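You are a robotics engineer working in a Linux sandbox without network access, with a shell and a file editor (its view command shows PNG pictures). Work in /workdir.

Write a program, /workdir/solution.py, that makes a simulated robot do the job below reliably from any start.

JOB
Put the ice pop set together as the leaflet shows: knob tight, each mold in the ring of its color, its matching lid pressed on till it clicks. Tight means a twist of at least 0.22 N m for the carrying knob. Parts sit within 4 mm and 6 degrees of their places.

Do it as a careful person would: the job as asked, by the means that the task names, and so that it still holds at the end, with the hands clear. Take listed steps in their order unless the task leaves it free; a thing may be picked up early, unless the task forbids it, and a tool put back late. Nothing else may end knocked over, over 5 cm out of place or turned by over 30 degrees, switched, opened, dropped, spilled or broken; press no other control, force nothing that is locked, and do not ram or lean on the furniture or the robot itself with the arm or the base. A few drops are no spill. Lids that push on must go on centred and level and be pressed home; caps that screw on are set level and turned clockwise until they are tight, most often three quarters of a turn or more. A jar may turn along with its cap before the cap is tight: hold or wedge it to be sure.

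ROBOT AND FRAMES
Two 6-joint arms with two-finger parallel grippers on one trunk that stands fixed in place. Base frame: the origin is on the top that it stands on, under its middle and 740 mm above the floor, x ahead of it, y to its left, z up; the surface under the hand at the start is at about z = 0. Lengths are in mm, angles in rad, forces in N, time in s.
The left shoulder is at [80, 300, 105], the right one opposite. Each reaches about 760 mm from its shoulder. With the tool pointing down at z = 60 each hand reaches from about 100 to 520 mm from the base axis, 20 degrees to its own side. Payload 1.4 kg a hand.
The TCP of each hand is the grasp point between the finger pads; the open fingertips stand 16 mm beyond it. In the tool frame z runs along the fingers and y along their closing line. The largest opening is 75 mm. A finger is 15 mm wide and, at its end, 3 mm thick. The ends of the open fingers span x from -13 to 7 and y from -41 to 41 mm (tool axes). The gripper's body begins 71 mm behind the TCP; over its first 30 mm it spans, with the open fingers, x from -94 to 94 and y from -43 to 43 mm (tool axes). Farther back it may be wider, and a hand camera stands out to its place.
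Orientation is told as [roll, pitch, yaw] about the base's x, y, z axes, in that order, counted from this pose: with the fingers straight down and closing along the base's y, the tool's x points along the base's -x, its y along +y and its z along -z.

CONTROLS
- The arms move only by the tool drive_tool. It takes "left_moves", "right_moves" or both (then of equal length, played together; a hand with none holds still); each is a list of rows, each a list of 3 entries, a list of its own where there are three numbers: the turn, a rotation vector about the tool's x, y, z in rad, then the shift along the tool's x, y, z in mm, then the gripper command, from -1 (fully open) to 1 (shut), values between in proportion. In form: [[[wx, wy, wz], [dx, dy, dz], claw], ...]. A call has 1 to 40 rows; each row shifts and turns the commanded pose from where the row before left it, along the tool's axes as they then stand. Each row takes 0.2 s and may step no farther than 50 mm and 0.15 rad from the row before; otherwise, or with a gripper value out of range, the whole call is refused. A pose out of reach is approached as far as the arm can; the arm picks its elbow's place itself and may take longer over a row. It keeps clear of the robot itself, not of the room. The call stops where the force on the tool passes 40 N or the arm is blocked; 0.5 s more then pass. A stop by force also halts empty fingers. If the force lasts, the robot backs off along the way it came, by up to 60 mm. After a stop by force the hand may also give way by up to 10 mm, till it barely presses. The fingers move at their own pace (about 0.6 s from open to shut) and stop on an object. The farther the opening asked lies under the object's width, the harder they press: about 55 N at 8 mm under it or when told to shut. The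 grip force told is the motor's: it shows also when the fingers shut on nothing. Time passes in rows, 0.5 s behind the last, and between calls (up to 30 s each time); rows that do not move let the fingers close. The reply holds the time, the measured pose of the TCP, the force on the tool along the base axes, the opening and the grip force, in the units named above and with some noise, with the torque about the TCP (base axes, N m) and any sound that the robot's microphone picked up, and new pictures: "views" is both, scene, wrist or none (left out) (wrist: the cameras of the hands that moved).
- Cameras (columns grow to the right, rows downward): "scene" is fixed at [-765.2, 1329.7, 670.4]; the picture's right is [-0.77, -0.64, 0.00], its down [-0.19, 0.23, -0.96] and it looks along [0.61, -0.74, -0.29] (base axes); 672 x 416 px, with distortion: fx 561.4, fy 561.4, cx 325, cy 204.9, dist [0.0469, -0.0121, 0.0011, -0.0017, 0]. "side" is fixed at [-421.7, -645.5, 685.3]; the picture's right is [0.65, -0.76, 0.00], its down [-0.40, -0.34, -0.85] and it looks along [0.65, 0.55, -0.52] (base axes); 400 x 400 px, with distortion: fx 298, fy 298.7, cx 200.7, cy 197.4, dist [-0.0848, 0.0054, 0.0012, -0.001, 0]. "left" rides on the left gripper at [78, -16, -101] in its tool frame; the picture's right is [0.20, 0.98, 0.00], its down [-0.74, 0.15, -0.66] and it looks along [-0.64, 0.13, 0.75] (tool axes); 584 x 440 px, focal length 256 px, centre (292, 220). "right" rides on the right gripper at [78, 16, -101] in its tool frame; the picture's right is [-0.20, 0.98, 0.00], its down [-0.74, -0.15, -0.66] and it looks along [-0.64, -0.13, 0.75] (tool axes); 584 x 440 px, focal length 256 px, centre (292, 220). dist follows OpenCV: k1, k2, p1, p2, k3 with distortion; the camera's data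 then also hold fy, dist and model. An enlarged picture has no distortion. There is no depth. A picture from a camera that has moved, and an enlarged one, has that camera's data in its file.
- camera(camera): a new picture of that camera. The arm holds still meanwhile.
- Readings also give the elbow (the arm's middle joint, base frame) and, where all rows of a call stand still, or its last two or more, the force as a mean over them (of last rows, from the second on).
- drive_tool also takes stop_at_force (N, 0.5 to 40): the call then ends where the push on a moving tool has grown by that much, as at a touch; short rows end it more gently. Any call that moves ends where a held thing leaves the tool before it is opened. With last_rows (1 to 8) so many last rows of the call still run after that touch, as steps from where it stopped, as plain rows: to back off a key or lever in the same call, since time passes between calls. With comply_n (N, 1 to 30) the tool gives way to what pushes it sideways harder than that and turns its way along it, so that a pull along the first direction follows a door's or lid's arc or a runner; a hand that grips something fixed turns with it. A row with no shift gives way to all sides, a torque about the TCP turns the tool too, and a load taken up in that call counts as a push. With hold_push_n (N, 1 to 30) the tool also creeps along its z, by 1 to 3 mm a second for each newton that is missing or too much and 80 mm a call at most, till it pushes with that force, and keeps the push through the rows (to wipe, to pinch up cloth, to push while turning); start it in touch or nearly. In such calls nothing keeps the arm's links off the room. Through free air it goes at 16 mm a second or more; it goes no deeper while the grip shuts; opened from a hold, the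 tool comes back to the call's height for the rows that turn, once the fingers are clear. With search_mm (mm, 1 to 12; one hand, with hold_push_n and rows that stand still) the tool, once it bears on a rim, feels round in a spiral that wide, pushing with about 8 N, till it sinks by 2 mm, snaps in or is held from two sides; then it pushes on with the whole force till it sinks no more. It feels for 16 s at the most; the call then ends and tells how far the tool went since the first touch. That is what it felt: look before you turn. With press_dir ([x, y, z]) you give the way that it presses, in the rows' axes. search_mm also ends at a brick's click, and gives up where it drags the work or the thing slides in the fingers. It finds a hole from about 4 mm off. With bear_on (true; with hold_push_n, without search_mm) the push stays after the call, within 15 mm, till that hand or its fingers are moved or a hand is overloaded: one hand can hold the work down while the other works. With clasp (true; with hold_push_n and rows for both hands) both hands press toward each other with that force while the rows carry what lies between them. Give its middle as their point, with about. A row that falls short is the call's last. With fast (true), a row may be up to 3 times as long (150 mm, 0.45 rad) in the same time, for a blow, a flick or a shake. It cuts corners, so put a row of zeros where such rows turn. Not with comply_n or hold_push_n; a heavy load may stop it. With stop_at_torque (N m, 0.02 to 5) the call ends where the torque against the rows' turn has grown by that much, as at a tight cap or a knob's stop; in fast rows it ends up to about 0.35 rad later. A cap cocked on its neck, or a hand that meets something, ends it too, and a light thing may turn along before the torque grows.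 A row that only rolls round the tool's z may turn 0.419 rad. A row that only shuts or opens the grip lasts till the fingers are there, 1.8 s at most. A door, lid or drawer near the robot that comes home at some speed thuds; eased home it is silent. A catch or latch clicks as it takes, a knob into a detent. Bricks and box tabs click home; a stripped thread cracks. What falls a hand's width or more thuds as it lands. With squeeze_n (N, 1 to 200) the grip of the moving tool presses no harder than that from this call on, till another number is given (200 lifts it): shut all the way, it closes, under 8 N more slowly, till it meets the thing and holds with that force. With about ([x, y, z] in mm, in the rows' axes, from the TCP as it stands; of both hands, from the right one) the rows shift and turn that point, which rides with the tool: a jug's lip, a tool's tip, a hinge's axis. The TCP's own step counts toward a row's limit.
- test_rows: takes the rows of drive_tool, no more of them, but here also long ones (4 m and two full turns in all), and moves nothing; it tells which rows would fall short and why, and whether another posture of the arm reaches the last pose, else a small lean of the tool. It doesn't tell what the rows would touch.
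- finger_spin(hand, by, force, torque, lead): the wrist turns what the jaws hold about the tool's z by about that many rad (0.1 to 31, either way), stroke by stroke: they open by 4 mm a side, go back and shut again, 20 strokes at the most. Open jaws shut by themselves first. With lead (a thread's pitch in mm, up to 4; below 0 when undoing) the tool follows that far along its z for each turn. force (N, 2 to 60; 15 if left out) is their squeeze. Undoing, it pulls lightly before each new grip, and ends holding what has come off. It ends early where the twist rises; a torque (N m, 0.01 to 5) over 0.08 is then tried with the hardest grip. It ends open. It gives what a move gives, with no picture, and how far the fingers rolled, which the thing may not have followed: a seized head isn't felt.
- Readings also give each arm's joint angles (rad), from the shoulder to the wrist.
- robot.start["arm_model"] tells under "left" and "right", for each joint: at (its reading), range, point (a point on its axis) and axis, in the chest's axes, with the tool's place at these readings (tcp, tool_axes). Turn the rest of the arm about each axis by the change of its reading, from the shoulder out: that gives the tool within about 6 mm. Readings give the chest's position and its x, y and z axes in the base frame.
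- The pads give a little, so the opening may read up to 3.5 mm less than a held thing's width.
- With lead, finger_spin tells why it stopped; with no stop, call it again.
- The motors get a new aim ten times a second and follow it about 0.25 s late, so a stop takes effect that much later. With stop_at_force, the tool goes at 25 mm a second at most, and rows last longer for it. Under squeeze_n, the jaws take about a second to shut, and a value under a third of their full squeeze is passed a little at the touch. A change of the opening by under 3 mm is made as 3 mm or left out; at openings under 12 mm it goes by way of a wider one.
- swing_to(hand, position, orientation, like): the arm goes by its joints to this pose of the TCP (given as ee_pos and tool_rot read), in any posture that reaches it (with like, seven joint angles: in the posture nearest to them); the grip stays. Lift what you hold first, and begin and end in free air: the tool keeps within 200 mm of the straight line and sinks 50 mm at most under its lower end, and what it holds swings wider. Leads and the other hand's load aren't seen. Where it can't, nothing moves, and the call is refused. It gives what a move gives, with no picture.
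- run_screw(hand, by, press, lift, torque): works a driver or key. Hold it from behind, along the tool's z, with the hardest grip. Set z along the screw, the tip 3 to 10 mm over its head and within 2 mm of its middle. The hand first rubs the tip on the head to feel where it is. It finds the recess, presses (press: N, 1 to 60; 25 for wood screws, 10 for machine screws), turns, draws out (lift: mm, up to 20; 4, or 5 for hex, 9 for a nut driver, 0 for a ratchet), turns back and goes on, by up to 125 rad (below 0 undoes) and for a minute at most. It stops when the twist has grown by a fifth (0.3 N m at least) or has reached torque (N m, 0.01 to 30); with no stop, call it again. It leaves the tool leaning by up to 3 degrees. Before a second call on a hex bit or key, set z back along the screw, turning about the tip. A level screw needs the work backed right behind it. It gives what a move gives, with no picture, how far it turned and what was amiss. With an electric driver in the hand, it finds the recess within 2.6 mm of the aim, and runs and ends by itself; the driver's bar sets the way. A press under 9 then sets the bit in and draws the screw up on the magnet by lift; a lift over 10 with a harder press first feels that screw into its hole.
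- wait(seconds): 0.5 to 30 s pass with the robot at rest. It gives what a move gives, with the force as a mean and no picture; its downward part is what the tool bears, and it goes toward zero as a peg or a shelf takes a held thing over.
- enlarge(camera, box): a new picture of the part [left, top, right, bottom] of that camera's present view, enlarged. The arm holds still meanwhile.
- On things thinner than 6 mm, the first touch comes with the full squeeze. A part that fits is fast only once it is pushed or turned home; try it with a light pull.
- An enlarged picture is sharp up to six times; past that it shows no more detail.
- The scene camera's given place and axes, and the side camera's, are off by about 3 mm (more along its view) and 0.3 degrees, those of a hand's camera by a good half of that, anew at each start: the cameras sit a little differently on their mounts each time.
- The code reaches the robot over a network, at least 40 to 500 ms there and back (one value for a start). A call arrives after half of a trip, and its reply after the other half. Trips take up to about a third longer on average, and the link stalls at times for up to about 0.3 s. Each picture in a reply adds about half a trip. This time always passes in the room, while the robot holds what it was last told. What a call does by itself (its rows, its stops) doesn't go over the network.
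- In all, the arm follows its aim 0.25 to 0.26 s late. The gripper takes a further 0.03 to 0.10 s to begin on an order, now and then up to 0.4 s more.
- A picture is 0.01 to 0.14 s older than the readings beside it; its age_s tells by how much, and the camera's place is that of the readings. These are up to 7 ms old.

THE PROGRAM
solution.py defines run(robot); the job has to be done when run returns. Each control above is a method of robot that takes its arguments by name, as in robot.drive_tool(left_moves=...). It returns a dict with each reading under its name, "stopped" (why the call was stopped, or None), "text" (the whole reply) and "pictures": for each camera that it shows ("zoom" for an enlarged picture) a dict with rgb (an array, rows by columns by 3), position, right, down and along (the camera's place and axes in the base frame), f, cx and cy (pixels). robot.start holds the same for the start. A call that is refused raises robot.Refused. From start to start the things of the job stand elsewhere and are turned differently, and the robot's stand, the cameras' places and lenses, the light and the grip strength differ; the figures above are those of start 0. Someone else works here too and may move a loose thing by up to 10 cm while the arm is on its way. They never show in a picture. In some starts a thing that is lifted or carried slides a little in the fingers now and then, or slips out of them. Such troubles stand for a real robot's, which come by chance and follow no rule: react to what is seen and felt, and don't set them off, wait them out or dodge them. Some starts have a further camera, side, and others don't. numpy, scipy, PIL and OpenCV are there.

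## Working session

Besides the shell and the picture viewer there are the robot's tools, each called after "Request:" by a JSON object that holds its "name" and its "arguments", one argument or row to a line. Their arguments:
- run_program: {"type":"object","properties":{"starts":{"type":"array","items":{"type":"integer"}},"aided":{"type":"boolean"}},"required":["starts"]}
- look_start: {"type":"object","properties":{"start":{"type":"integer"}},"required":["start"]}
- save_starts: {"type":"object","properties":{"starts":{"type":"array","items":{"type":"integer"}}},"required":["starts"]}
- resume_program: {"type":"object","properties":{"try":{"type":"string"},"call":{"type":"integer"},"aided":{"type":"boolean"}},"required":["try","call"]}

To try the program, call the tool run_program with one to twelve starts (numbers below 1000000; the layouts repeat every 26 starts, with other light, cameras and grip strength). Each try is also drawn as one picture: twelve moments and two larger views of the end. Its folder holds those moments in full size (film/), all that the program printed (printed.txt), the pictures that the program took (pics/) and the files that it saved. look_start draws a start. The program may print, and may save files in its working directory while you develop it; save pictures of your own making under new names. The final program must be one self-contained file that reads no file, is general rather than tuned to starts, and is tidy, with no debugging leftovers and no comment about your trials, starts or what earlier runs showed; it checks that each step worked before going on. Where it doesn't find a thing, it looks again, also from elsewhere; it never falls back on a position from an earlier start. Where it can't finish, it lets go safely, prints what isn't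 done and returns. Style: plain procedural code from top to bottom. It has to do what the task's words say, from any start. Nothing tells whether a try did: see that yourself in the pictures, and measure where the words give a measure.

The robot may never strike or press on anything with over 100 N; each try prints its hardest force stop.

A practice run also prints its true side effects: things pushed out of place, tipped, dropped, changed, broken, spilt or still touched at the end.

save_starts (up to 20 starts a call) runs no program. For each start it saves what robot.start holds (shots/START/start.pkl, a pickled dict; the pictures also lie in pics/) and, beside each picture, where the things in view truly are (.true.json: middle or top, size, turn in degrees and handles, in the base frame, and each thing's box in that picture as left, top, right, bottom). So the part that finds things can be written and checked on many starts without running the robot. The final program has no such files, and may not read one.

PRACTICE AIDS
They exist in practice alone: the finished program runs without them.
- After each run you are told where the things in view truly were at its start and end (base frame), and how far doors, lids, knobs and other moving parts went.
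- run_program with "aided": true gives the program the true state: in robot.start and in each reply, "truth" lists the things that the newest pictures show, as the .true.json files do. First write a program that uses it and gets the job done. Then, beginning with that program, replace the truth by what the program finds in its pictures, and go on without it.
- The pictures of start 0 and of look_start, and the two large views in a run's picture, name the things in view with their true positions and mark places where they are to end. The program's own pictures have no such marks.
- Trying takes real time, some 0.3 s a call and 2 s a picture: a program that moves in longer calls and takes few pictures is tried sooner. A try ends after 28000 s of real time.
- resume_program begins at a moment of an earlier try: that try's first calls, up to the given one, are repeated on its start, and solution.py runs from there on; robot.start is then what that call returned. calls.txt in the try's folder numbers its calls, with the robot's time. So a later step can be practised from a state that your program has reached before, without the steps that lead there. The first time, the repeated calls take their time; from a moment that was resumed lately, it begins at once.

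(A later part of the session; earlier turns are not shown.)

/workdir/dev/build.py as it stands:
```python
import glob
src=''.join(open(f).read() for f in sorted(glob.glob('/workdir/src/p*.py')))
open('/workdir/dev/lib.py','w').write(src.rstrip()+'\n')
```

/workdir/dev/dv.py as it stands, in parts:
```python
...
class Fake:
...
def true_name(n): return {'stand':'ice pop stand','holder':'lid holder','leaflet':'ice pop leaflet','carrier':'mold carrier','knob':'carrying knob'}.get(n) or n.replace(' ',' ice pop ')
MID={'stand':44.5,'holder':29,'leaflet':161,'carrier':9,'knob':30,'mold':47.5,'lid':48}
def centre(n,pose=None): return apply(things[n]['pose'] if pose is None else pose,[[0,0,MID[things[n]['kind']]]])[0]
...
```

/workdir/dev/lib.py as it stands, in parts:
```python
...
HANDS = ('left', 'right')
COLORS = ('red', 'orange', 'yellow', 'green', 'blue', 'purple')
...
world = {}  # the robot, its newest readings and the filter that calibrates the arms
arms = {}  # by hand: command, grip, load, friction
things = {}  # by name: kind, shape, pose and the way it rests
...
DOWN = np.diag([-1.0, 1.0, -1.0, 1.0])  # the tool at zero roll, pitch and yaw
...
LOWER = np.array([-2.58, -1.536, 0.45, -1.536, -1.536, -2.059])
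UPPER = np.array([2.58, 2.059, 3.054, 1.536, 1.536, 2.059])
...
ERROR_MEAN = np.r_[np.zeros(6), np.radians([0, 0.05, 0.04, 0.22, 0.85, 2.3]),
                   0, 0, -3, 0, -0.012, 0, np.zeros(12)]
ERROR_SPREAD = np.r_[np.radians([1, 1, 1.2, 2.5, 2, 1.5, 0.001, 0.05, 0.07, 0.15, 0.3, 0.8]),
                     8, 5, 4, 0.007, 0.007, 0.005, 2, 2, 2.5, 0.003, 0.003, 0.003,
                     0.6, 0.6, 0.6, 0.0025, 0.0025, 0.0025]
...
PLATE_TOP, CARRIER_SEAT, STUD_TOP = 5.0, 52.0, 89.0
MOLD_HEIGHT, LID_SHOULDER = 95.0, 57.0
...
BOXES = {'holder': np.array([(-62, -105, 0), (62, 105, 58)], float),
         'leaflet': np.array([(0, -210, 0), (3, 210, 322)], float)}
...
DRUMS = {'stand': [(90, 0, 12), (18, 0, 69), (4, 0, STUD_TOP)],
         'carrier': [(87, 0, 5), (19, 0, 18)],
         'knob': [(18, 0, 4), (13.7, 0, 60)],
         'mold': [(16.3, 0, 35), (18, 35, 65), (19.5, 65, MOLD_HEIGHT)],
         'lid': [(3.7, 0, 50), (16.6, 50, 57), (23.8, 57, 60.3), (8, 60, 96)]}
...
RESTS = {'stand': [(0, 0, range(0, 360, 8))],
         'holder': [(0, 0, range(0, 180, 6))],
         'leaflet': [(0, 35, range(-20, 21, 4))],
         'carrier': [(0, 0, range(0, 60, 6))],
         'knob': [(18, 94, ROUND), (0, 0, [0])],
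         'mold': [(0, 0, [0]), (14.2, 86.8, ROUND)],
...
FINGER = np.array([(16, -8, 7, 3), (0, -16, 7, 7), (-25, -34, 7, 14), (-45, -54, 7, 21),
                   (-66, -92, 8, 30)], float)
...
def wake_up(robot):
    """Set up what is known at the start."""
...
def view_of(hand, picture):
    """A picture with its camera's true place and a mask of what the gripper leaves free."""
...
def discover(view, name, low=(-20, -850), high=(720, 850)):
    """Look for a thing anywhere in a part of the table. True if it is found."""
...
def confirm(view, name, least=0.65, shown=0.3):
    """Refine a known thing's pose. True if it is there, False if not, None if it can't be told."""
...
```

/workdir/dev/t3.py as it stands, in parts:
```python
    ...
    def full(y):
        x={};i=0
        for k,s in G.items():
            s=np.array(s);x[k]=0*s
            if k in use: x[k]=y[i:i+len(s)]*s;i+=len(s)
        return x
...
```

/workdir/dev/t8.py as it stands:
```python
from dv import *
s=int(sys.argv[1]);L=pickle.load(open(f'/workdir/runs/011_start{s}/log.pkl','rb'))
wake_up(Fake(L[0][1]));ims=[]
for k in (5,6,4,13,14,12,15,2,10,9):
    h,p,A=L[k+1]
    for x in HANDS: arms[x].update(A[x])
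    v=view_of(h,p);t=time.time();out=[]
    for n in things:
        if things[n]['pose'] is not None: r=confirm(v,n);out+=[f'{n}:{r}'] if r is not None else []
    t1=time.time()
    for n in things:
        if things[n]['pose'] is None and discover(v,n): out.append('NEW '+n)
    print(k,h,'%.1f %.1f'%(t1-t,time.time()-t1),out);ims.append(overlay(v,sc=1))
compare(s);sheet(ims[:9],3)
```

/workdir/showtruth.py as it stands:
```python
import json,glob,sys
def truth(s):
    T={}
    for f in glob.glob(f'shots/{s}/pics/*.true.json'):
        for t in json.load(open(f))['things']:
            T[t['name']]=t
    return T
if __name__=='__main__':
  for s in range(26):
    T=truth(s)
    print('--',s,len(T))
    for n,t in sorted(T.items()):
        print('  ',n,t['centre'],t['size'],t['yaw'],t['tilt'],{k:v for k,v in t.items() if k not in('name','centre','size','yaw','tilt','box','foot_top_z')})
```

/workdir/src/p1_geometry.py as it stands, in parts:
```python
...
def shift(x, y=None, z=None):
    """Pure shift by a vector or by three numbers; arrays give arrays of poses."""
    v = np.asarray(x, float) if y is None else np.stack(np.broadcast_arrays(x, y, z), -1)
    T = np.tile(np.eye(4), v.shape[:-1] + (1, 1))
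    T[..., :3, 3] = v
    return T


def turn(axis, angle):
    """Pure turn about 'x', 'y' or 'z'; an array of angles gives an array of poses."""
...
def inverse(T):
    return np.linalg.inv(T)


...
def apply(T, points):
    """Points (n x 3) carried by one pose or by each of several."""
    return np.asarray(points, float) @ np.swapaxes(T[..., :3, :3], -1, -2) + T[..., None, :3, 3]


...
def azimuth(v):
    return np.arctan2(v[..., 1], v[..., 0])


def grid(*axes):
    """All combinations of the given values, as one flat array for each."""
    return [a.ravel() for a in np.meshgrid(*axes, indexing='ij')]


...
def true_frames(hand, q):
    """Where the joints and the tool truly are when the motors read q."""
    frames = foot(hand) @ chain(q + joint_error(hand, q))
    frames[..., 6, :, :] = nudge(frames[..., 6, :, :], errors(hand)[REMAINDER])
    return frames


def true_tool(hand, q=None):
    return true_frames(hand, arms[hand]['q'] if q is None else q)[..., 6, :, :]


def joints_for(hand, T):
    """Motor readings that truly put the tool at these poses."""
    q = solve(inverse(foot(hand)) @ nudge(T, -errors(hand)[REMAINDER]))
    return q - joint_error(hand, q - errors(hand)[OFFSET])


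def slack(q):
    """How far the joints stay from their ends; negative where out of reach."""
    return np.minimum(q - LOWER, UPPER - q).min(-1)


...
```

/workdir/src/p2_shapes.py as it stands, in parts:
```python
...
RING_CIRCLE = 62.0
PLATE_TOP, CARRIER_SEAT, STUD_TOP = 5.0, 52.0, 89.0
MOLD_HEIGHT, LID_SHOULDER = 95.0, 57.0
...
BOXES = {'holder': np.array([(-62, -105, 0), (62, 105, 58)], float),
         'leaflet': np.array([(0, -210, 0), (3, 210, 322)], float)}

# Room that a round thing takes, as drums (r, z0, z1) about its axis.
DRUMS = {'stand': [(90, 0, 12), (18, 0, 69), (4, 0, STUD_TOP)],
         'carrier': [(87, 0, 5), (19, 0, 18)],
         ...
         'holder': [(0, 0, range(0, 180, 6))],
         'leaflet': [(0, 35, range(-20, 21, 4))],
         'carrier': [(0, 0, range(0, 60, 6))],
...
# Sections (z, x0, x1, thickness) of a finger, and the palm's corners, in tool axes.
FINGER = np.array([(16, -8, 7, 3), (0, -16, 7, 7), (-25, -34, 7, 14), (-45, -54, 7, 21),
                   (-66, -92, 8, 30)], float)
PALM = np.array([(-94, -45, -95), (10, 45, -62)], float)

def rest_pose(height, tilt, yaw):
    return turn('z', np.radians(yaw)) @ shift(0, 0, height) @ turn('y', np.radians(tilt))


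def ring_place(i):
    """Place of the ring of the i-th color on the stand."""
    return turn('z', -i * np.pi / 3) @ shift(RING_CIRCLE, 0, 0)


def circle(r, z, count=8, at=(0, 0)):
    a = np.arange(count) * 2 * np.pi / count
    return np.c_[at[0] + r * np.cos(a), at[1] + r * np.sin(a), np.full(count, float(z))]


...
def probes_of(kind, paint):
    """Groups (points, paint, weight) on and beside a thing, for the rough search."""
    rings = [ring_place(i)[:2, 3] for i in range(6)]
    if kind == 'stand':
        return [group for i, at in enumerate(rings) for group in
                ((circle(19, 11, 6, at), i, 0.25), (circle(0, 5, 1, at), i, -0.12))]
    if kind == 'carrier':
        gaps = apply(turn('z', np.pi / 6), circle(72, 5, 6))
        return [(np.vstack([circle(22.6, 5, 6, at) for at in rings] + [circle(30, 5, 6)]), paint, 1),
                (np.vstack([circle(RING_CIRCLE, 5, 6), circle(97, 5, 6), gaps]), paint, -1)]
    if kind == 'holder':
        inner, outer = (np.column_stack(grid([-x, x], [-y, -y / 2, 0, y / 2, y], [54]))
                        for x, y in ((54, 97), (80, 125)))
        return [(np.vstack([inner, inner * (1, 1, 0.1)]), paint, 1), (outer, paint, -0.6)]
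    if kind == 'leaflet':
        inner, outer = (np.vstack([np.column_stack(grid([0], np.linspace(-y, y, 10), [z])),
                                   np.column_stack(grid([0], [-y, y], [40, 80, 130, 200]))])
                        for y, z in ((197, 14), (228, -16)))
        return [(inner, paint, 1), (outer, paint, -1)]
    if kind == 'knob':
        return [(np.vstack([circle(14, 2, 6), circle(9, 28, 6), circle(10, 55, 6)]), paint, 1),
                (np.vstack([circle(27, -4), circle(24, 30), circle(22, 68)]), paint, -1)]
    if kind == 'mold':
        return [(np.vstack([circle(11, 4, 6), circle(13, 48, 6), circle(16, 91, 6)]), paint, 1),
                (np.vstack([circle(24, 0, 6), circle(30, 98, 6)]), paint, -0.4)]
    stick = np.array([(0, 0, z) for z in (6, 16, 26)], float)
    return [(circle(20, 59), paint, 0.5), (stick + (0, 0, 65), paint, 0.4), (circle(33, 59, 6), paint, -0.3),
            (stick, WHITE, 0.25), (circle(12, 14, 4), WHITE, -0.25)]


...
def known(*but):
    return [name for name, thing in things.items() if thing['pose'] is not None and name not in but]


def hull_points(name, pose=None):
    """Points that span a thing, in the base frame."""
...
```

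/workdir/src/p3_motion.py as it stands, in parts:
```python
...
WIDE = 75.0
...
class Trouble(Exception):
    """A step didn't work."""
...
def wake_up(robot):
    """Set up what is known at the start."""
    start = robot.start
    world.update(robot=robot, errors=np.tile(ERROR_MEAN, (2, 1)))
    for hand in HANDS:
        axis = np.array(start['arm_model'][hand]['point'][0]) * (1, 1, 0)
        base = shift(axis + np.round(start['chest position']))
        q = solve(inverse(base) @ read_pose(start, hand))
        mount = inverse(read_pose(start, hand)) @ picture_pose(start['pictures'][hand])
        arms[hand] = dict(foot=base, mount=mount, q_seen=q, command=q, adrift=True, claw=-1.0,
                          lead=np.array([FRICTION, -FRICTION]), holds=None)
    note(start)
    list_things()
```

View /workdir/v/m.png

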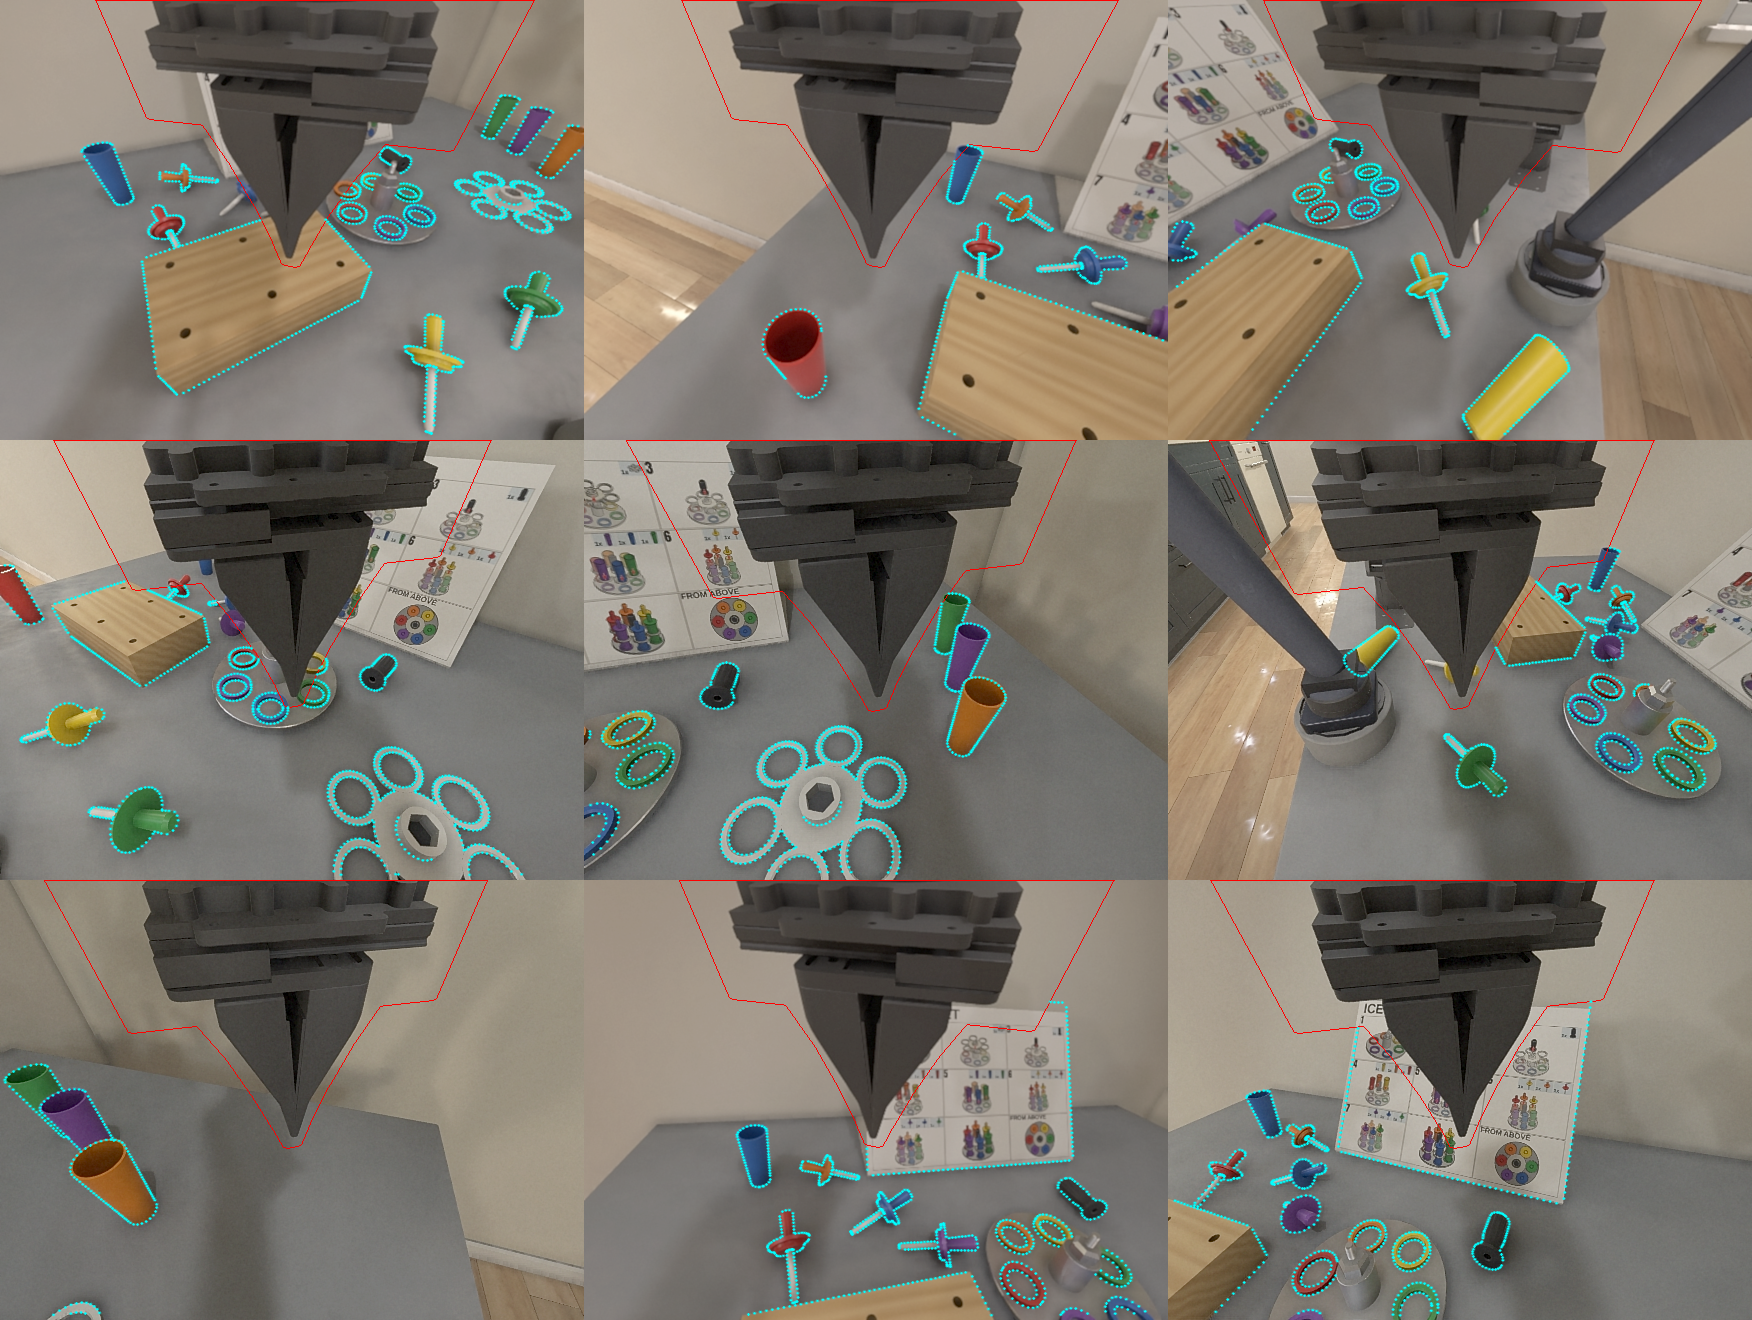

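```bash
cd /workdir && python - <<'EOF'
s=open('src/p2_shapes.py').read()
s=s.replace("= 5.0, 52.0, 89.0","= 8.0, 52.0, 89.0").replace("(3, 210, 322)","(3, 210, 305)").replace("(0, 35, range(-20, 21, 4))","(0, 30, range(-20, 21, 4))")
s=s.replace("PALM = np.array([(-94, -45, -95), (10, 45, -62)], float)","PALM = np.array([(-94, -41, -95), (3, 41, -66)], float)").replace("(-45, -54, 7, 21),\n                   (-66, -92, 8, 30)","(-45, -54, 7, 20),\n                   (-66, -92, 7, 26)")
s=s.replace("(circle(19, 11, 6, at), i, 0.25), (circle(0, 5, 1, at), i, -0.12)","(circle(19, 13, 6, at), i, 0.25), (circle(0, 10, 1, at), i, -0.12)").replace("[(90, 0, 12), (18","[(90, 0, 15), (18")
open('src/p2_shapes.py','w').write(s)
EOF
python dev/build.py && cd dev && python t8.py 7 && cat > t9.py <<'EOF'
from dv import *
import os;os.chdir('/workdir');sys.path.insert(0,'.')
from showtruth import truth
for s in range(26):
    st=pickle.load(open(f'shots/{s}/start.pkl','rb'));things.clear();wake_up(Fake(st));T=truth(s);out=[]
    for h in HANDS:
        v=view_of(h,st['pictures'][h])
        for n in things:
            if things[n]['pose'] is None: discover(v,n)
            else: confirm(v,n)
    for n in known():
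        t=T.get(true_name(n));tilt=np.degrees(np.arccos(things[n]['pose'][2,2]))
        if t is None: out.append(f'?{n}{centre(n).round()}');continue
        e=np.linalg.norm(centre(n)-t['centre'])
        out.append(f'{n} {e:.0f}'+(' BAD' if n!='leaflet' and (e>35 or abs(tilt-t['tilt'])>8) else ''))
    print(s,', '.join(out))
EOF
python t9.py
```

```text
5 left 0.0 1.9 ['NEW stand', 'NEW holder', 'NEW orange mold', 'NEW blue mold', 'NEW purple mold', 'NEW orange lid', 'NEW green lid']
6 left 0.1 0.7 ['holder:True', 'blue mold:True', 'orange lid:True', 'NEW purple lid']
4 left 0.1 1.1 ['stand:True', 'holder:True', 'NEW yellow mold', 'NEW green mold', 'NEW blue lid']
13 right 0.2 0.6 ['stand:True', 'holder:True', 'orange lid:False', 'green lid:True', 'blue lid:True', 'NEW yellow lid']
14 right 0.1 0.5 ['stand:True', 'green mold:True', 'purple mold:True', 'NEW carrier']
12 right 0.2 0.5 ['stand:True', 'holder:True', 'yellow mold:True', 'green mold:True', 'blue mold:True', 'yellow lid:True', 'green lid:True', 'blue lid:True', 'NEW red mold', 'NEW red lid']
15 right 0.1 0.2 ['carrier:True', 'purple mold:True', 'NEW knob']
2 left 0.2 0.1 ['stand:True', 'holder:True', 'red mold:True', 'green mold:True', 'blue mold:True', 'orange lid:True', 'yellow lid:True', 'blue lid:True', 'purple lid:True', 'NEW leaflet']
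10 right 0.2 0.0 ['stand:True', 'holder:True', 'leaflet:True', 'red mold:True', 'orange mold:True', 'green mold:True', 'blue mold:True', 'yellow lid:True', 'blue lid:True']
9 right 0.1 0.0 ['leaflet:True', 'orange mold:True', 'purple mold:True']
  stand        [ 324.67 -202.46   46.18] err [10.67 -1.46  1.18] tilt 0.1 0 sd [2.67 2.34]
  holder       [293.79  74.24  29.05] err [ 6.79 -0.76  0.05] tilt 0.1 0 sd [2.81 2.3 ]
  leaflet      [ 646.66 -194.7   140.3 ] err None tilt 29.9 None sd [2.79 3.07]
  carrier      [ 220.44 -445.45    9.11] err [13.44 -2.45  0.11] tilt 0.1 0 sd [3.31 2.31]
  knob         [ 127.38 -589.76   15.92] err [15.38 -4.76 -0.08] tilt 94.0 94 sd [4.02 2.52]
  red mold     [441.8   -6.36  47.63] err [ 7.8   0.64 -0.37] tilt 0.4 0 sd [2.69 2.61]
  orange mold  [ 497.09 -469.85   47.29] err [14.09  1.15 -0.71] tilt 0.4 0 sd [3.45 2.85]
  yellow mold  [111.28 114.85  47.28] err [ 6.28 -2.15 -0.72] tilt 0.4 0 sd [2.94 2.42]
  green mold   [ 474.25 -110.29   46.81] err [ 9.25  0.71 -1.19] tilt 0.2 0 sd [2.62 2.7 ]
  blue mold    [540.39 248.56  47.13] err [ 4.39  2.56 -0.87] tilt 0.2 0 sd [3.41 2.93]
  purple mold  [ 364.48 -676.44   47.04] err [17.48 -2.44 -0.96] tilt 0.3 0 sd [4.32 2.65]
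  red lid      [  65.89 -150.35   17.86] err [ 8.89 -5.35 -0.14] tilt 71.4 71 sd [2.69 2.53]
  orange lid   [389.86 290.69  18.03] err [3.86 0.69 0.03] tilt 71.4 71 sd [3.74 2.48]
  yellow lid   [323.21 -58.    18.07] err [ 8.21 -1.    0.07] tilt 71.3 71 sd [2.62 2.31]
  green lid    [151.09 -88.32  17.67] err [ 9.09 -3.32 -0.33] tilt 71.5 71 sd [2.61 2.32]
  blue lid     [362.48  36.85  55.41] err [ 7.48 -0.15 -0.59] tilt 3.3 3 sd [2.76 2.42]
  purple lid   [497.57  91.75  17.66] err [ 7.57  1.75 -0.34] tilt 71.6 71 sd [2.87 2.91]
0 orange mold 73 BAD, blue mold 2, purple mold 8, yellow lid 3, purple lid 4
1 blue mold 10
2 stand 3, orange mold 10, green mold 16, blue mold 6, purple mold 36 BAD, orange lid 10, yellow lid 7
3 green mold 6, purple mold 6, orange lid 8
4 green mold 42 BAD, blue mold 2, purple mold 6, red lid 3, blue lid 4
5 stand 5, blue lid 7, purple lid 3
6 red mold 17, blue mold 16, yellow lid 5, green lid 16, blue lid 15
7 orange mold 7, green mold 19, blue mold 115 BAD, orange lid 9, purple lid 23
8 green mold 29, blue mold 1, red lid 2, blue lid 3
9 knob 10, purple mold 7, orange lid 13, green lid 31, purple lid 22
10 stand 4, green mold 13, purple mold 8, orange lid 2, green lid 3
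11 green mold 6, red lid 13, green lid 8
12 red mold 5, green mold 10, red lid 3
13 knob 1, orange mold 46 BAD, green mold 11, red lid 13, yellow lid 12, blue lid 17
14 carrier 11, knob 9, yellow mold 5, red lid 15
15 orange mold 4, yellow mold 6, blue mold 19, purple mold 7, purple lid 7
16 stand 4, red mold 48 BAD, yellow mold 1, green mold 4, blue mold 3, yellow lid 2
17 stand 6, knob 10, yellow mold 7, green mold 7, blue lid 3
18 orange mold 8, green mold 6, blue mold 4
19 red mold 8, purple mold 10, red lid 6, blue lid 9
20 purple mold 5, red lid 6, purple lid 11
21 stand 5, yellow mold 14, purple mold 4, orange lid 6
22 holder 10, yellow mold 19, purple lid 29
23 yellow mold 34 BAD
24 knob 11, orange mold 20, yellow mold 3, green mold 13, purple mold 22, red lid 7
25 green mold 5, purple mold 6, blue lid 8
```

View /workdir/v/m.png

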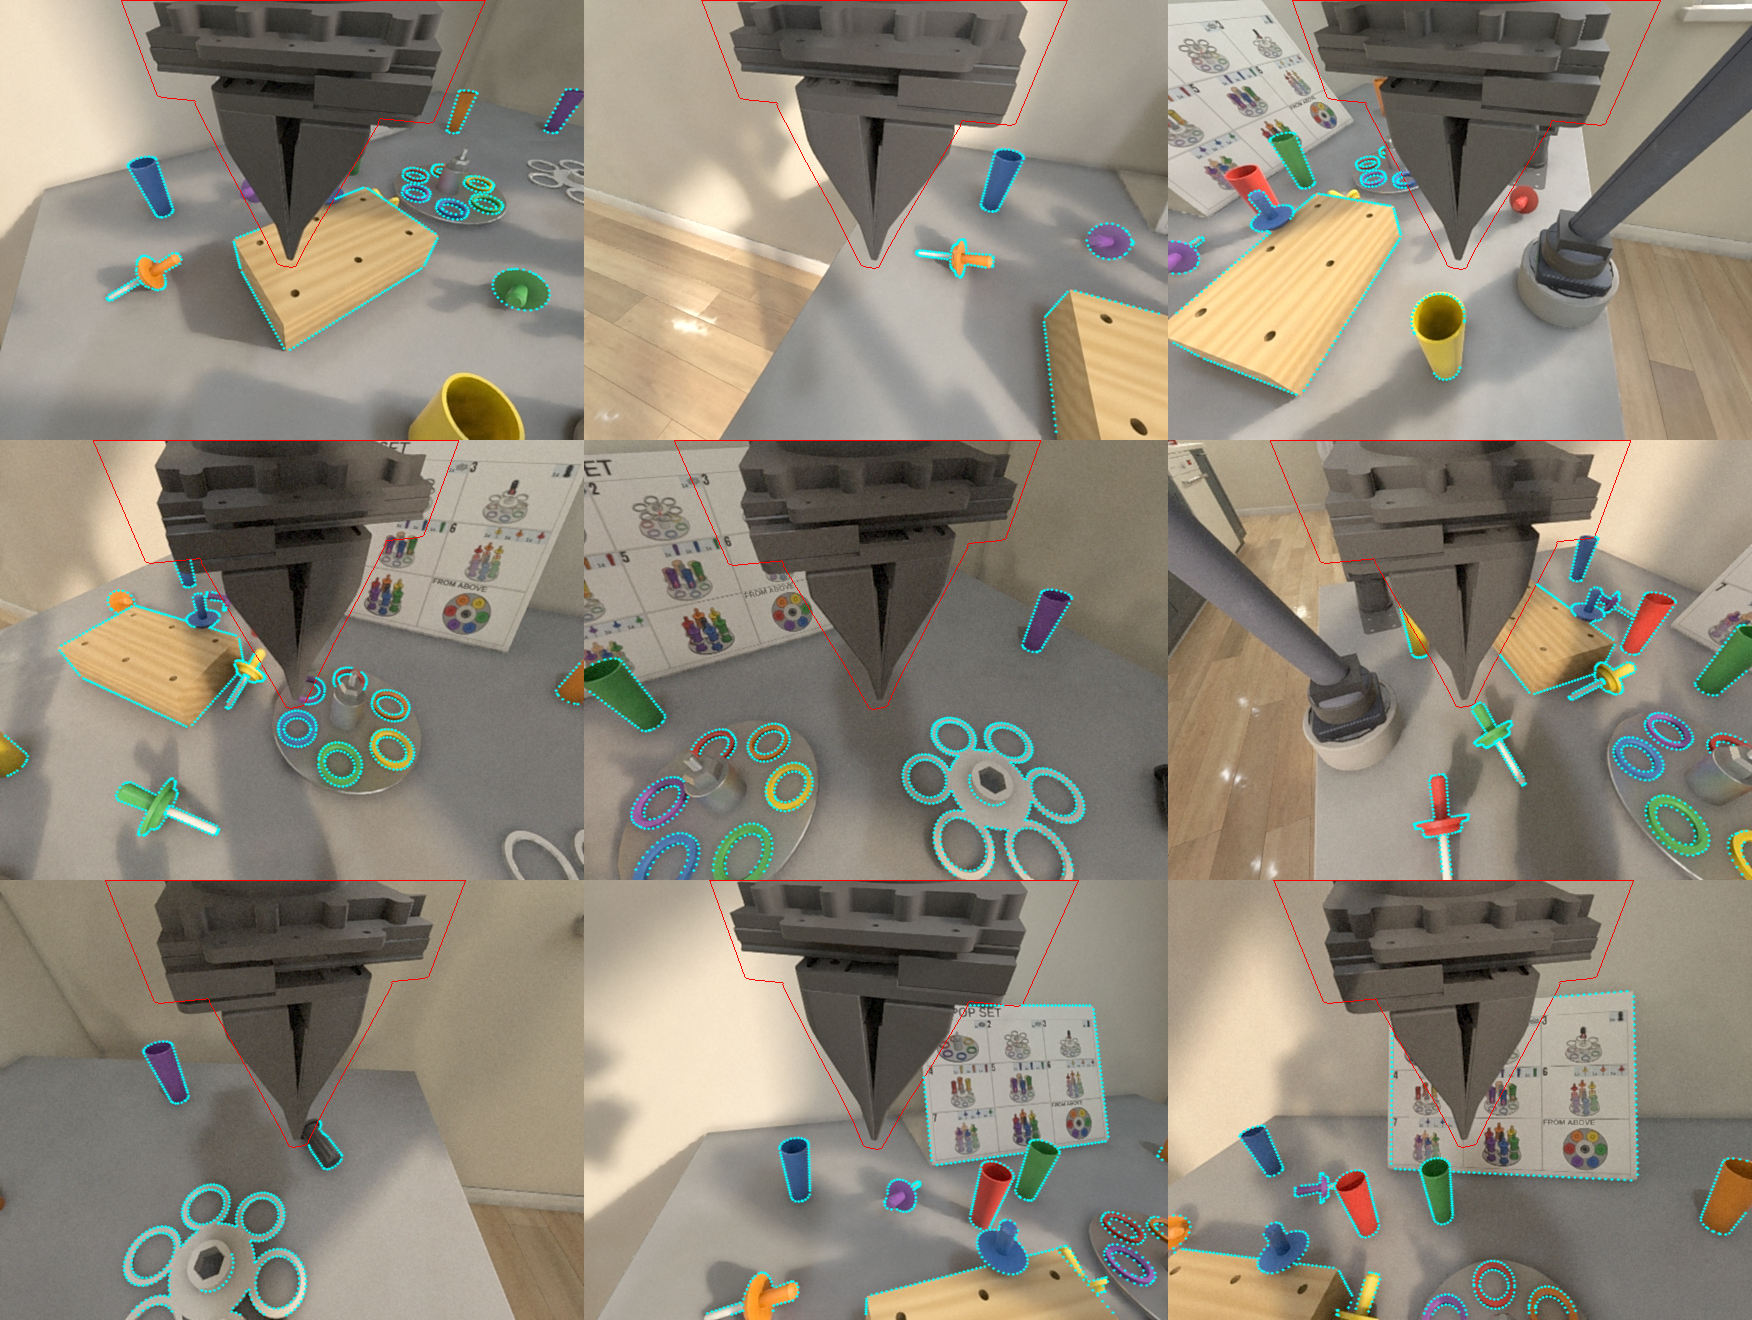

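```bash
cd /workdir && cat > src/p5_planning.py <<'EOF'
# ---------------------------------------------------------------- room to move

AMPLE = 25.0  # more clearance than this makes no difference


def gripper_balls(hand, opening):
    """Balls (x, y, z, r) that fill the gripper, in tool axes."""
    balls = []
    for z in (14.5, 9, 2, -6, -15, -25, -36, -48, -60):
        x0, x1, thick = (np.interp(-z, -FINGER[:, 0], FINGER[:, k]) for k in (1, 2, 3))
        count = int((x1 - x0 - thick) / max(7, 0.7 * thick)) + 2
        balls += [(x, side * (opening + thick) / 2, z, thick / 2) for side in (1, -1)
                  for x in np.linspace(x0 + thick / 2, x1 - thick / 2, count)]
    balls += [(x, y, -81, 19) for x in (-80, -57, -34, -11) for y in (-28, 0, 28)]
    balls += [(-44, 0, z, 33) for z in (-110, -140, -170)]
    camera = apply(arms[hand]['mount'], [(0, 0, -14)])[0]
    stalk = np.linspace(camera, (-15, 0, camera[2]), 6)[1:]
    return np.vstack([balls, np.r_[camera, 22], np.c_[stalk, np.full(5, 9)]])


def part_balls(kind):
    """Balls that fill a part, in its own axes."""
    balls = []
    for r, z0, z1 in DRUMS[kind]:
        size = min(r, (z1 - z0) / 2)
        for z in np.linspace(z0 + size, z1 - size, int((z1 - z0 - size) / max(size, 8)) + 1):
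            for ring in np.arange(r - size, -1, -22):
                balls += [(*point, size) for point in circle(ring, z, int(ring / 2.2) + 1)]
    return np.array(balls)


def link_balls(frames):
    """Middles and radii of balls that fill the forearm and the wrist."""
    elbow, wrist = frames[..., 2, None, :3, 3], frames[..., 3, None, :3, 3]
    forearm = elbow + np.linspace(0, 1, 6)[:, None] * (wrist - elbow)
    return np.concatenate([forearm, apply(frames[..., 4, :, :], [(50, 0, 0)])], -2), np.full(7, 42.0)


def robot_balls(hand):
    """Balls that fill what the arm must keep off of the robot: the pole, the feet and the other arm."""
    other = HANDS[1 - HANDS.index(hand)]
    frames = true_frames(other, arms[other]['q'])
    links, sizes = link_balls(frames)
    gripper = gripper_balls(other, arms[other]['opening'])
    gripper = gripper[(gripper[:, 3] > 6) | (gripper[:, 2] > 14)]
    pole = [(0, 0, 10, 52), (0, 0, 55, 42)] + [(-0.38 * z, 0, 70 + z, 26) for z in range(20, 500, 25)]
    feet = [(*arm['foot'][:2, 3], z, 48) for arm in arms.values() for z in (15, 60, 105)]
    upper = np.linspace(frames[1, :3, 3], frames[2, :3, 3], 6)
    return np.vstack([pole, feet, np.c_[links, sizes], np.c_[upper, np.full(6, 42)],
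                      np.c_[apply(frames[6], gripper[:, :3]), gripper[:, 3]]])


def distance_to(kind, points):
    """Distance from a thing to points given in its own axes; negative inside."""
    if kind in BOXES:
        beyond = np.maximum(BOXES[kind][0] - points, points - BOXES[kind][1])
        return np.linalg.norm(np.maximum(beyond, 0), axis=-1) + np.minimum(beyond.max(-1), 0)
    radial, z, distances = np.hypot(points[..., 0], points[..., 1]), points[..., 2], []
    for r, z0, z1 in DRUMS[kind]:
        out, over = radial - r, np.maximum(z0 - z, z - z1)
        distances.append(np.hypot(np.maximum(out, 0), np.maximum(over, 0)) + np.minimum(np.maximum(out, over), 0))
    return np.min(distances, axis=0)


def room_round(points, sizes, names):
    """Distance from each ball to the nearest of the named things, up to AMPLE."""
    room = np.full(points.shape[:-1], AMPLE)
    sizes = np.broadcast_to(sizes, room.shape)
    for name in names:
        span = hull_points(name)
        middle, half = (span.max(0) + span.min(0)) / 2, np.ptp(span, axis=0) / 2 + AMPLE
        near = np.abs(points[..., 1] - middle[1]) < half[1] + sizes
        near[near] = (np.abs(points[near] - middle) < half + sizes[near, None]).all(-1)
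        local = apply(inverse(things[name]['pose']), points[near])
        room[near] = np.minimum(room[near], distance_to(things[name]['kind'], local) - sizes[near])
    return room


def widen_bounds():
    """There may be a wall just beyond the things, so the arms stay within their span."""
    points = np.vstack([hull_points(name) for name in known()] + [world['bounds']])
    world['bounds'] = np.array([points.min(0), points.max(0)])


def clearance(hand, q, opening, ignore=(), load=None):
    """For each posture, the least distance to things, robot and walls, and the height over the table.

    A load is the name of a part and its pose in the tool's axes.
    """
    frames = true_frames(hand, q)
    balls = gripper_balls(hand, opening)
    if load:
        part = part_balls(things[load[0]]['kind'])
        balls = np.vstack([balls, np.c_[apply(load[1], part[:, :3]), part[:, 3]]])
    links, sizes = link_balls(frames)
    points = np.concatenate([apply(frames[:, 6], balls[:, :3]), links], 1)
    sizes = np.r_[balls[:, 3], sizes]
    room = room_round(points, sizes, known(*ignore))
    low, high = world['bounds']
    inside = np.minimum(np.minimum(points[..., 1] - low[1], high[1] - points[..., 1]), high[0] - points[..., 0])
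    room = np.minimum(room, inside + 55 - sizes).min(1)

    coarse = (sizes > 8) | (np.arange(len(sizes)) % 4 == 0)
    some, fixed = points[:, coarse], robot_balls(hand)
    square = (some ** 2).sum(-1)[..., None] + (fixed[:, :3] ** 2).sum(-1) - 2 * some @ fixed[:, :3].T
    apart = (np.sqrt(np.abs(square)) - fixed[:, 3]).min(-1) - sizes[coarse]
    room = np.minimum(room, apart.min(1) - 6)
    for k in (1, 2):  # the hand against its own upper arm and the first part of its forearm
        start = frames[:, k, None, :3, 3]
        link = (frames[:, k + 1, None, :3, 3] - start) * (1.0 if k == 1 else 0.6)
        offset = points[:, :len(balls)] - start
        share = np.clip((offset * link).sum(-1) / (link ** 2).sum(-1), 0, 1)
        apart = np.linalg.norm(offset - share[..., None] * link, axis=-1) - balls[:, 3] - 42
        room = np.minimum(room, apart.min(1))
    return room, (points[..., 2] - sizes).min(1)


# ---------------------------------------------------------------- ways through the air

CRUISE = 115.0  # over any loose thing, seen or not


def posture(yaw, lean, pitch, roll=0.0):
    """Joint angles with the hand held high, pitched outward by the given angle."""
    return np.array([yaw, lean, np.pi - 1.48 - pitch - lean, 1.48, 0.0, roll])


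def load_of(hand):
    name = arms[hand]['holds']
    return (name, things[name]['held']) if name else None


def find_way(hand, goal, opening):
    """Postures that lead clear of everything from the present one to the goal."""
    start, load = arms[hand]['q'], load_of(hand)
    ends = np.array([start, goal])

    def measure(q):
        return clearance(hand, q, opening, load[:1] if load else (), load)

    end_room, end_height = measure(ends)
    end_points = true_tool(hand, ends)[:, :3, 3]

    def length(a, b):
        return np.sqrt((((a - b) * (400, 400, 350, 220, 200, 130)) ** 2).sum(-1))

    def free(a, b, margin, cruise):
        q = np.linspace(a, b, int(length(a, b) / 14) + 3)
        room, height = measure(q)
        away = true_tool(hand, q)[:, None, :3, 3] - end_points
        need = np.minimum((end_room + 0.2 * np.linalg.norm(away, axis=-1)).min(1) - 3, margin)
        floor = np.minimum((end_height + np.linalg.norm(away[..., :2], axis=-1)).min(1) - 20, cruise)
        return (room >= need).all() and (height >= floor).all()

    def raised(q, count):
        """The posture itself, then others above and nearer than it."""
        up = random.uniform(0.1, 0.6, (count, 1))
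        step = up * ((-1, 0, 0) + random.uniform((0, -0.7, -0.7), (0.5, 1.0, 0.7), (count, 3)))
        more = np.c_[q[0] + random.normal(0, 0.06, count), q[1:4] + step, q[4:] * random.uniform(0, 1.5, (count, 1)).clip(0, 1)]
        return np.vstack([q, np.clip(more, LOWER + 0.05, UPPER - 0.05), posture(q[0], -0.2, 0.5), posture(q[0], -0.5, 0.5)])

    random = np.random.default_rng(0)
    for margin, cruise, count in ((18, CRUISE, 0), (18, CRUISE, 14), (10, CRUISE, 25), (5, 40, 40)):
        if count == 0:
            if free(start, goal, margin, cruise):
                return [goal]
            continue
        outs = [q for q in raised(start, count) if free(start, q, margin, cruise)]
        ins = [q for q in raised(goal, count) if free(q, goal, margin, cruise)]
        ways = [[a, b] for a in outs for b in ins]
        ways.sort(key=lambda way: length(start, way[0]) + length(*way) + length(way[1], goal))
        for a, b in ways[:15] + ways[15::max(1, len(ways) // 25)]:
            if free(a, b, margin, cruise):
                return [q for q in (a, b) if length(q, start) > 1 and length(q, goal) > 1] + [goal]
    raise Trouble(f'the {hand} arm finds no clear way')


# ---------------------------------------------------------------- grips and routes

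# For each kind: the width that is gripped, the height of the grip on its axis,
# the height that the fingertips must keep above, and the squeeze (N).
GRIPS = {'carrier': (38, 0, 7.5, 30), 'knob': (27.4, 47, 0, 30), 'mold': (39, 78, 0, 14), 'lid': (15.5, 79, 63.5, 30)}
PAD = np.array([-3.0, 0.0, 4.0])  # the point between the pads that a part's axis passes through
PLAY = 20.0  # how much wider than a part the fingers open
HOVER = 66.0
SIDES = turn('z', np.radians(np.arange(0, 360, 15)))
NEVER = 1e3


def grips_of(kind):
    """Tool poses in a part's axes that close across it, leaning more or less, and how awkward each is."""
    width, height, floor, _ = GRIPS[kind]
    lean = np.radians(np.arange(-120, 121, 7.5))
    height = np.maximum(height, floor + 12 * np.cos(lean) + np.maximum(10 * np.sin(lean), -5 * np.sin(lean)))
    grips = shift(0, 0, height) @ turn('y', -lean) @ DOWN @ shift(-PAD)
    balls = gripper_balls('left', width + 6)
    clear = (distance_to(kind, apply(grips, balls[:, :3])) - balls[:, 3]).min(1) > 1.5
    return grips[clear], 0.3 * np.abs(lean[clear] - 0.3)


def station_costs(hand, name, places, grips, least=0.06):
    """How awkward it is to take or leave a part at each place with each grip, from straight above."""
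    kind = things[name]['kind']
    tools = (places[:, None] @ grips).reshape(-1, 4, 4)
    index = np.flatnonzero((tools[:, 2, 2] < -0.2) & (np.abs(tools[:, 2, 1]) < 0.55))
    cost = 2 * tools[index, 2, 1] ** 2
    spare, room = np.ones(len(index)), np.full(len(index), AMPLE)
    for lift, check in ((HOVER, False), (0, True), (14, True), (35, True), (HOVER, True)):
        raised = shift(0, 0, lift) @ tools[index]
        q = joints_for(hand, raised)
        spare = np.minimum(spare, slack(q))
        keep = spare > least
        if check and keep.any():
            opening = WIDE if lift == HOVER else GRIPS[kind][0] + PLAY
            around, height = clearance(hand, q[keep], opening, [name])
            balls = gripper_balls(hand, opening)
            local = apply(inverse(places)[index[keep] // len(grips)] @ raised[keep], balls[:, :3])
            own = (distance_to(kind, local) - balls[:, 3]).min(1)
            room[keep] = np.min([room[keep], around, 3 * height, 10 * own], axis=0)
            keep &= room > 2.5
        if lift == 0:
            cost = cost + 0.15 * (q[:, 4] ** 2 + 0.5 * q[:, 5] ** 2) + 0.4 * np.maximum(q[:, 1] - 0.5, 0)
        index, cost, spare, room = index[keep], cost[keep], spare[keep], room[keep]
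    costs = np.full(len(tools), NEVER)
    costs[index] = cost + 2 * (1 - room / AMPLE) ** 3 + 6 * np.maximum(0.18 - spare, 0)
    return costs.reshape(len(places), len(grips))


def goal_of(name):
    """Where a part belongs on the stand."""
    thing, stand = things[name], things['stand']['pose']
    if thing['kind'] == 'mold':
        return stand @ ring_place(thing['paint']) @ shift(0, 0, PLATE_TOP)
    if thing['kind'] == 'lid':
        return things[name.replace('lid', 'mold')]['pose'] @ shift(0, 0, MOLD_HEIGHT - LID_SHOULDER)
    return stand @ shift(0, 0, CARRIER_SEAT + (18 if name == 'knob' else 0))


def spare_places(name):
    """Resting poses on free spots of the table where a part can be set down and taken anew."""
    kind = things[name]['kind']
    size = 90 if kind == 'carrier' else 22 if kind == 'mold' else 45
    low, high = world['bounds']
    spots = np.column_stack(grid(np.arange(70 + size, 520, 20), np.arange(low[1] + 80, high[1] - 80, 20), [12]))
    room = np.min([distance_to(things[other]['kind'], apply(inverse(things[other]['pose']), spots))
                   for other in known(name)] + [np.linalg.norm(spots[:, None] - robot_balls('left')[:28, :3], axis=-1).min(1) - 55], 0)
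    worth = np.where(room > size + 10, np.minimum(room - size, 70) - 0.1 * np.abs(spots[:, 1]), -np.inf)
    rests = [rest_pose(0, 0, 0)] if kind != 'lid' else []
    if kind in ('lid', 'knob'):
        height, tilt, _ = RESTS[kind][0]
        rests += [turn('z', yaw) @ shift(-GRIPS[kind][1] * 0.6, 0, 0) @ rest_pose(height, tilt, 0)
                  for yaw in np.radians(np.arange(0, 360, 30))]
    places = []
    while worth.max() > -np.inf and len(places) < 10 * len(rests):
        spot = spots[worth.argmax()]
        places += [shift(spot[0], spot[1], 0) @ rest for rest in rests]
        worth[np.linalg.norm(spots - spot, axis=1) < 75] = -np.inf
    return np.array(places).reshape(-1, 4, 4)


def plan_route(name):
    """The best first leg of a part's way to its place: the hand, its grip and where to leave the part.

    The last is None if the part can go straight to the stand.
    """
    kind = things[name]['kind']
    leans, awkward = grips_of(kind)
    grips = (SIDES @ leans[:, None]).reshape(-1, 4, 4)

    def costs_at(places):
        costs = [station_costs(hand, name, places, grips) for hand in HANDS]
        return np.stack(costs, 1).reshape(len(places), 2, len(leans), len(SIDES))

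    take, leave = costs_at(np.array([things[name]['pose'], goal_of(name)]))
    if kind == 'carrier':  # it fits only every sixth of a turn
        offset = azimuth((inverse(goal_of(name)) @ things[name]['pose'])[:3, 0])
        leave = np.stack([leave[..., k % 4::4].min(-1) for k in range(len(SIDES))], -1)
    else:
        leave = leave.min(-1, keepdims=True)
    leave = leave + (awkward + np.where(leans[:, 2, 2] > -0.55, NEVER, 0))[:, None]
    total, via = take + leave, None
    if total.min() > 2.0:
        places = spare_places(name)
        rest = costs_at(places).min(-1)
        onward = (rest + leave.min(-1)).min((1, 2), initial=NEVER)
        farther = (rest + (rest + onward[:, None, None]).min(0, initial=NEVER)).min((1, 2), initial=NEVER)
        drop = rest + np.minimum(onward, farther + 2)[:, None, None] + 1.5
        detour = take + drop.min(0, initial=NEVER)[..., None]
        if detour.min() < total.min():
            total, via = detour, places[drop.argmin(0)]
    if total.min() >= NEVER:
        raise Trouble(f'no hand can take the {name} to its place')
    k, lean, side = np.unravel_index(total.argmin(), total.shape)
    return HANDS[k], SIDES[side] @ leans[lean], None if via is None else via[k, lean], total.min()


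EOF
sed -i '/offset = azimuth((inverse(goal_of/d' src/p5_planning.py
python - <<'EOF'
s=open('/workdir/src/p3_motion.py').read()
s=s.replace("world.update(robot=robot, errors=np.tile(ERROR_MEAN, (2, 1)))","world.update(robot=robot, errors=np.tile(ERROR_MEAN, (2, 1)),\n                 bounds=np.array([(0, -360, 0), (450, 360, 0)], float))")
open('/workdir/src/p3_motion.py','w').write(s)
EOF
cat > dev/t10.py <<'EOF'
from dv import *
import os;os.chdir('/workdir');sys.path.insert(0,'.')
from showtruth import truth
PARK=posture(0,-.55,.6)
def setup(s,rng):
    st=pickle.load(open(f'shots/{s}/start.pkl','rb'));things.clear();wake_up(Fake(st));T=truth(s)
    for h in HANDS: arms[h]['q']=PARK
    world['errors']=world['errors']+rng.normal(size=(2,30))*ERROR_SPREAD*.8
    for n,th in things.items():
        t=T.get(true_name(n));k=th['kind']
        if t is None:
            if n=='leaflet': th['pose']=shift(541,things['holder']['pose'][1,3]-245 if things['holder']['pose'] is not None else -170,0)@rest_pose(0,30,0)
            continue
        c=np.array(t['centre'],float)
        if n=='leaflet': th['pose']=shift(c[0]-96,c[1],0)@rest_pose(0,30,0);continue
        yaw=t['yaw']+{'stand':180,'holder':90}.get(k,0) if k in('stand','holder','carrier') else rng.uniform(0,360)
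        R=rest_pose(0,t['tilt'],yaw);R[2,3]=0;th['pose']=shift(c)@R@shift(0,0,-MID[k])
    widen_bounds()
ORDER=['carrier','knob']+[f'{c} {k}' for k in('mold','lid') for c in COLORS]
if __name__=='__main__':
  for s in map(int,sys.argv[1:]):
    setup(s,np.random.default_rng(s));t0=time.time();out=[]
    for n in ORDER:
        if things[n]['pose'] is None: things[n]['pose']=goal_of(n);continue
        o=n[:3]+n.split()[-1][0]+':'
        for leg in range(4):
            try: h,G,via,c=plan_route(n)
            except Trouble as e: o+='FAIL';break
            o+=f"{h[0].upper()}{np.degrees(np.arccos(-G[2,2]))*(1 if (G[2,0]<=0) else -1):.0f}"+(f'({c:.1f})' if leg==0 else '')
            if via is None: break
            things[n]['pose']=via;o+='>'
        things[n]['pose']=goal_of(n);out.append(o)
    print(s,'%.0fs'%(time.time()-t0),' '.join(out),flush=True)
EOF
python dev/build.py && cd dev && python t10.py 0 8 7 22
```

```text
0 16s carc:R15(0.4) knok:R-105(4.6)>R52 redm:R30(0.3) oram:R45(0.5) yelm:R23(0.2) grem:R23(0.3) blum:L23(0.2) purm:R15(1.3) redl:R-45(1.5) oral:L-52(2.9)>R38 yell:L112(2.8)>R-30 grel:L-38(1.2) blul:L98(4.5)>R-23 purl:L-38(1.2)
8 13s carc:R15(0.4) knok:R-98(4.3)>R52 redm:L30(0.4) oram:R23(0.4) yelm:L68(2.8)>R38 grem:R38(0.3) blum:L30(0.4) purm:R38(1.1) redl:L52(1.2) oral:L30(1.2) yell:R52(1.1) grel:R23(1.0) blul:L52(2.7) purl:L-68(3.3)>R52
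7 10s carc:R15(0.4) knok:R90(4.2)>R52 redm:R23(0.2) oram:R38(0.6) yelm:R23(0.2) grem:R23(0.2) blum:L30(0.2) purm:R30(1.5) redl:R52(1.1) oral:L90(2.7)>R-38 yell:R-52(2.1) grel:R52(1.6) blul:R23(0.8) purl:L52(1.2)
22 18s carc:L45(0.6) knok:R-98(4.3)>R52 redm:L15(0.3) oram:L15(0.1) yelm:L23(0.4) grem:R52(0.4) blum:L38(0.3) purm:L30(0.7) redl:L52(1.6) oral:L-75(3.6)>L23 yell:L-45(1.2) grel:R98(2.5)>L23 blul:L90(2.6)>R52 purl:L23(1.1)
```

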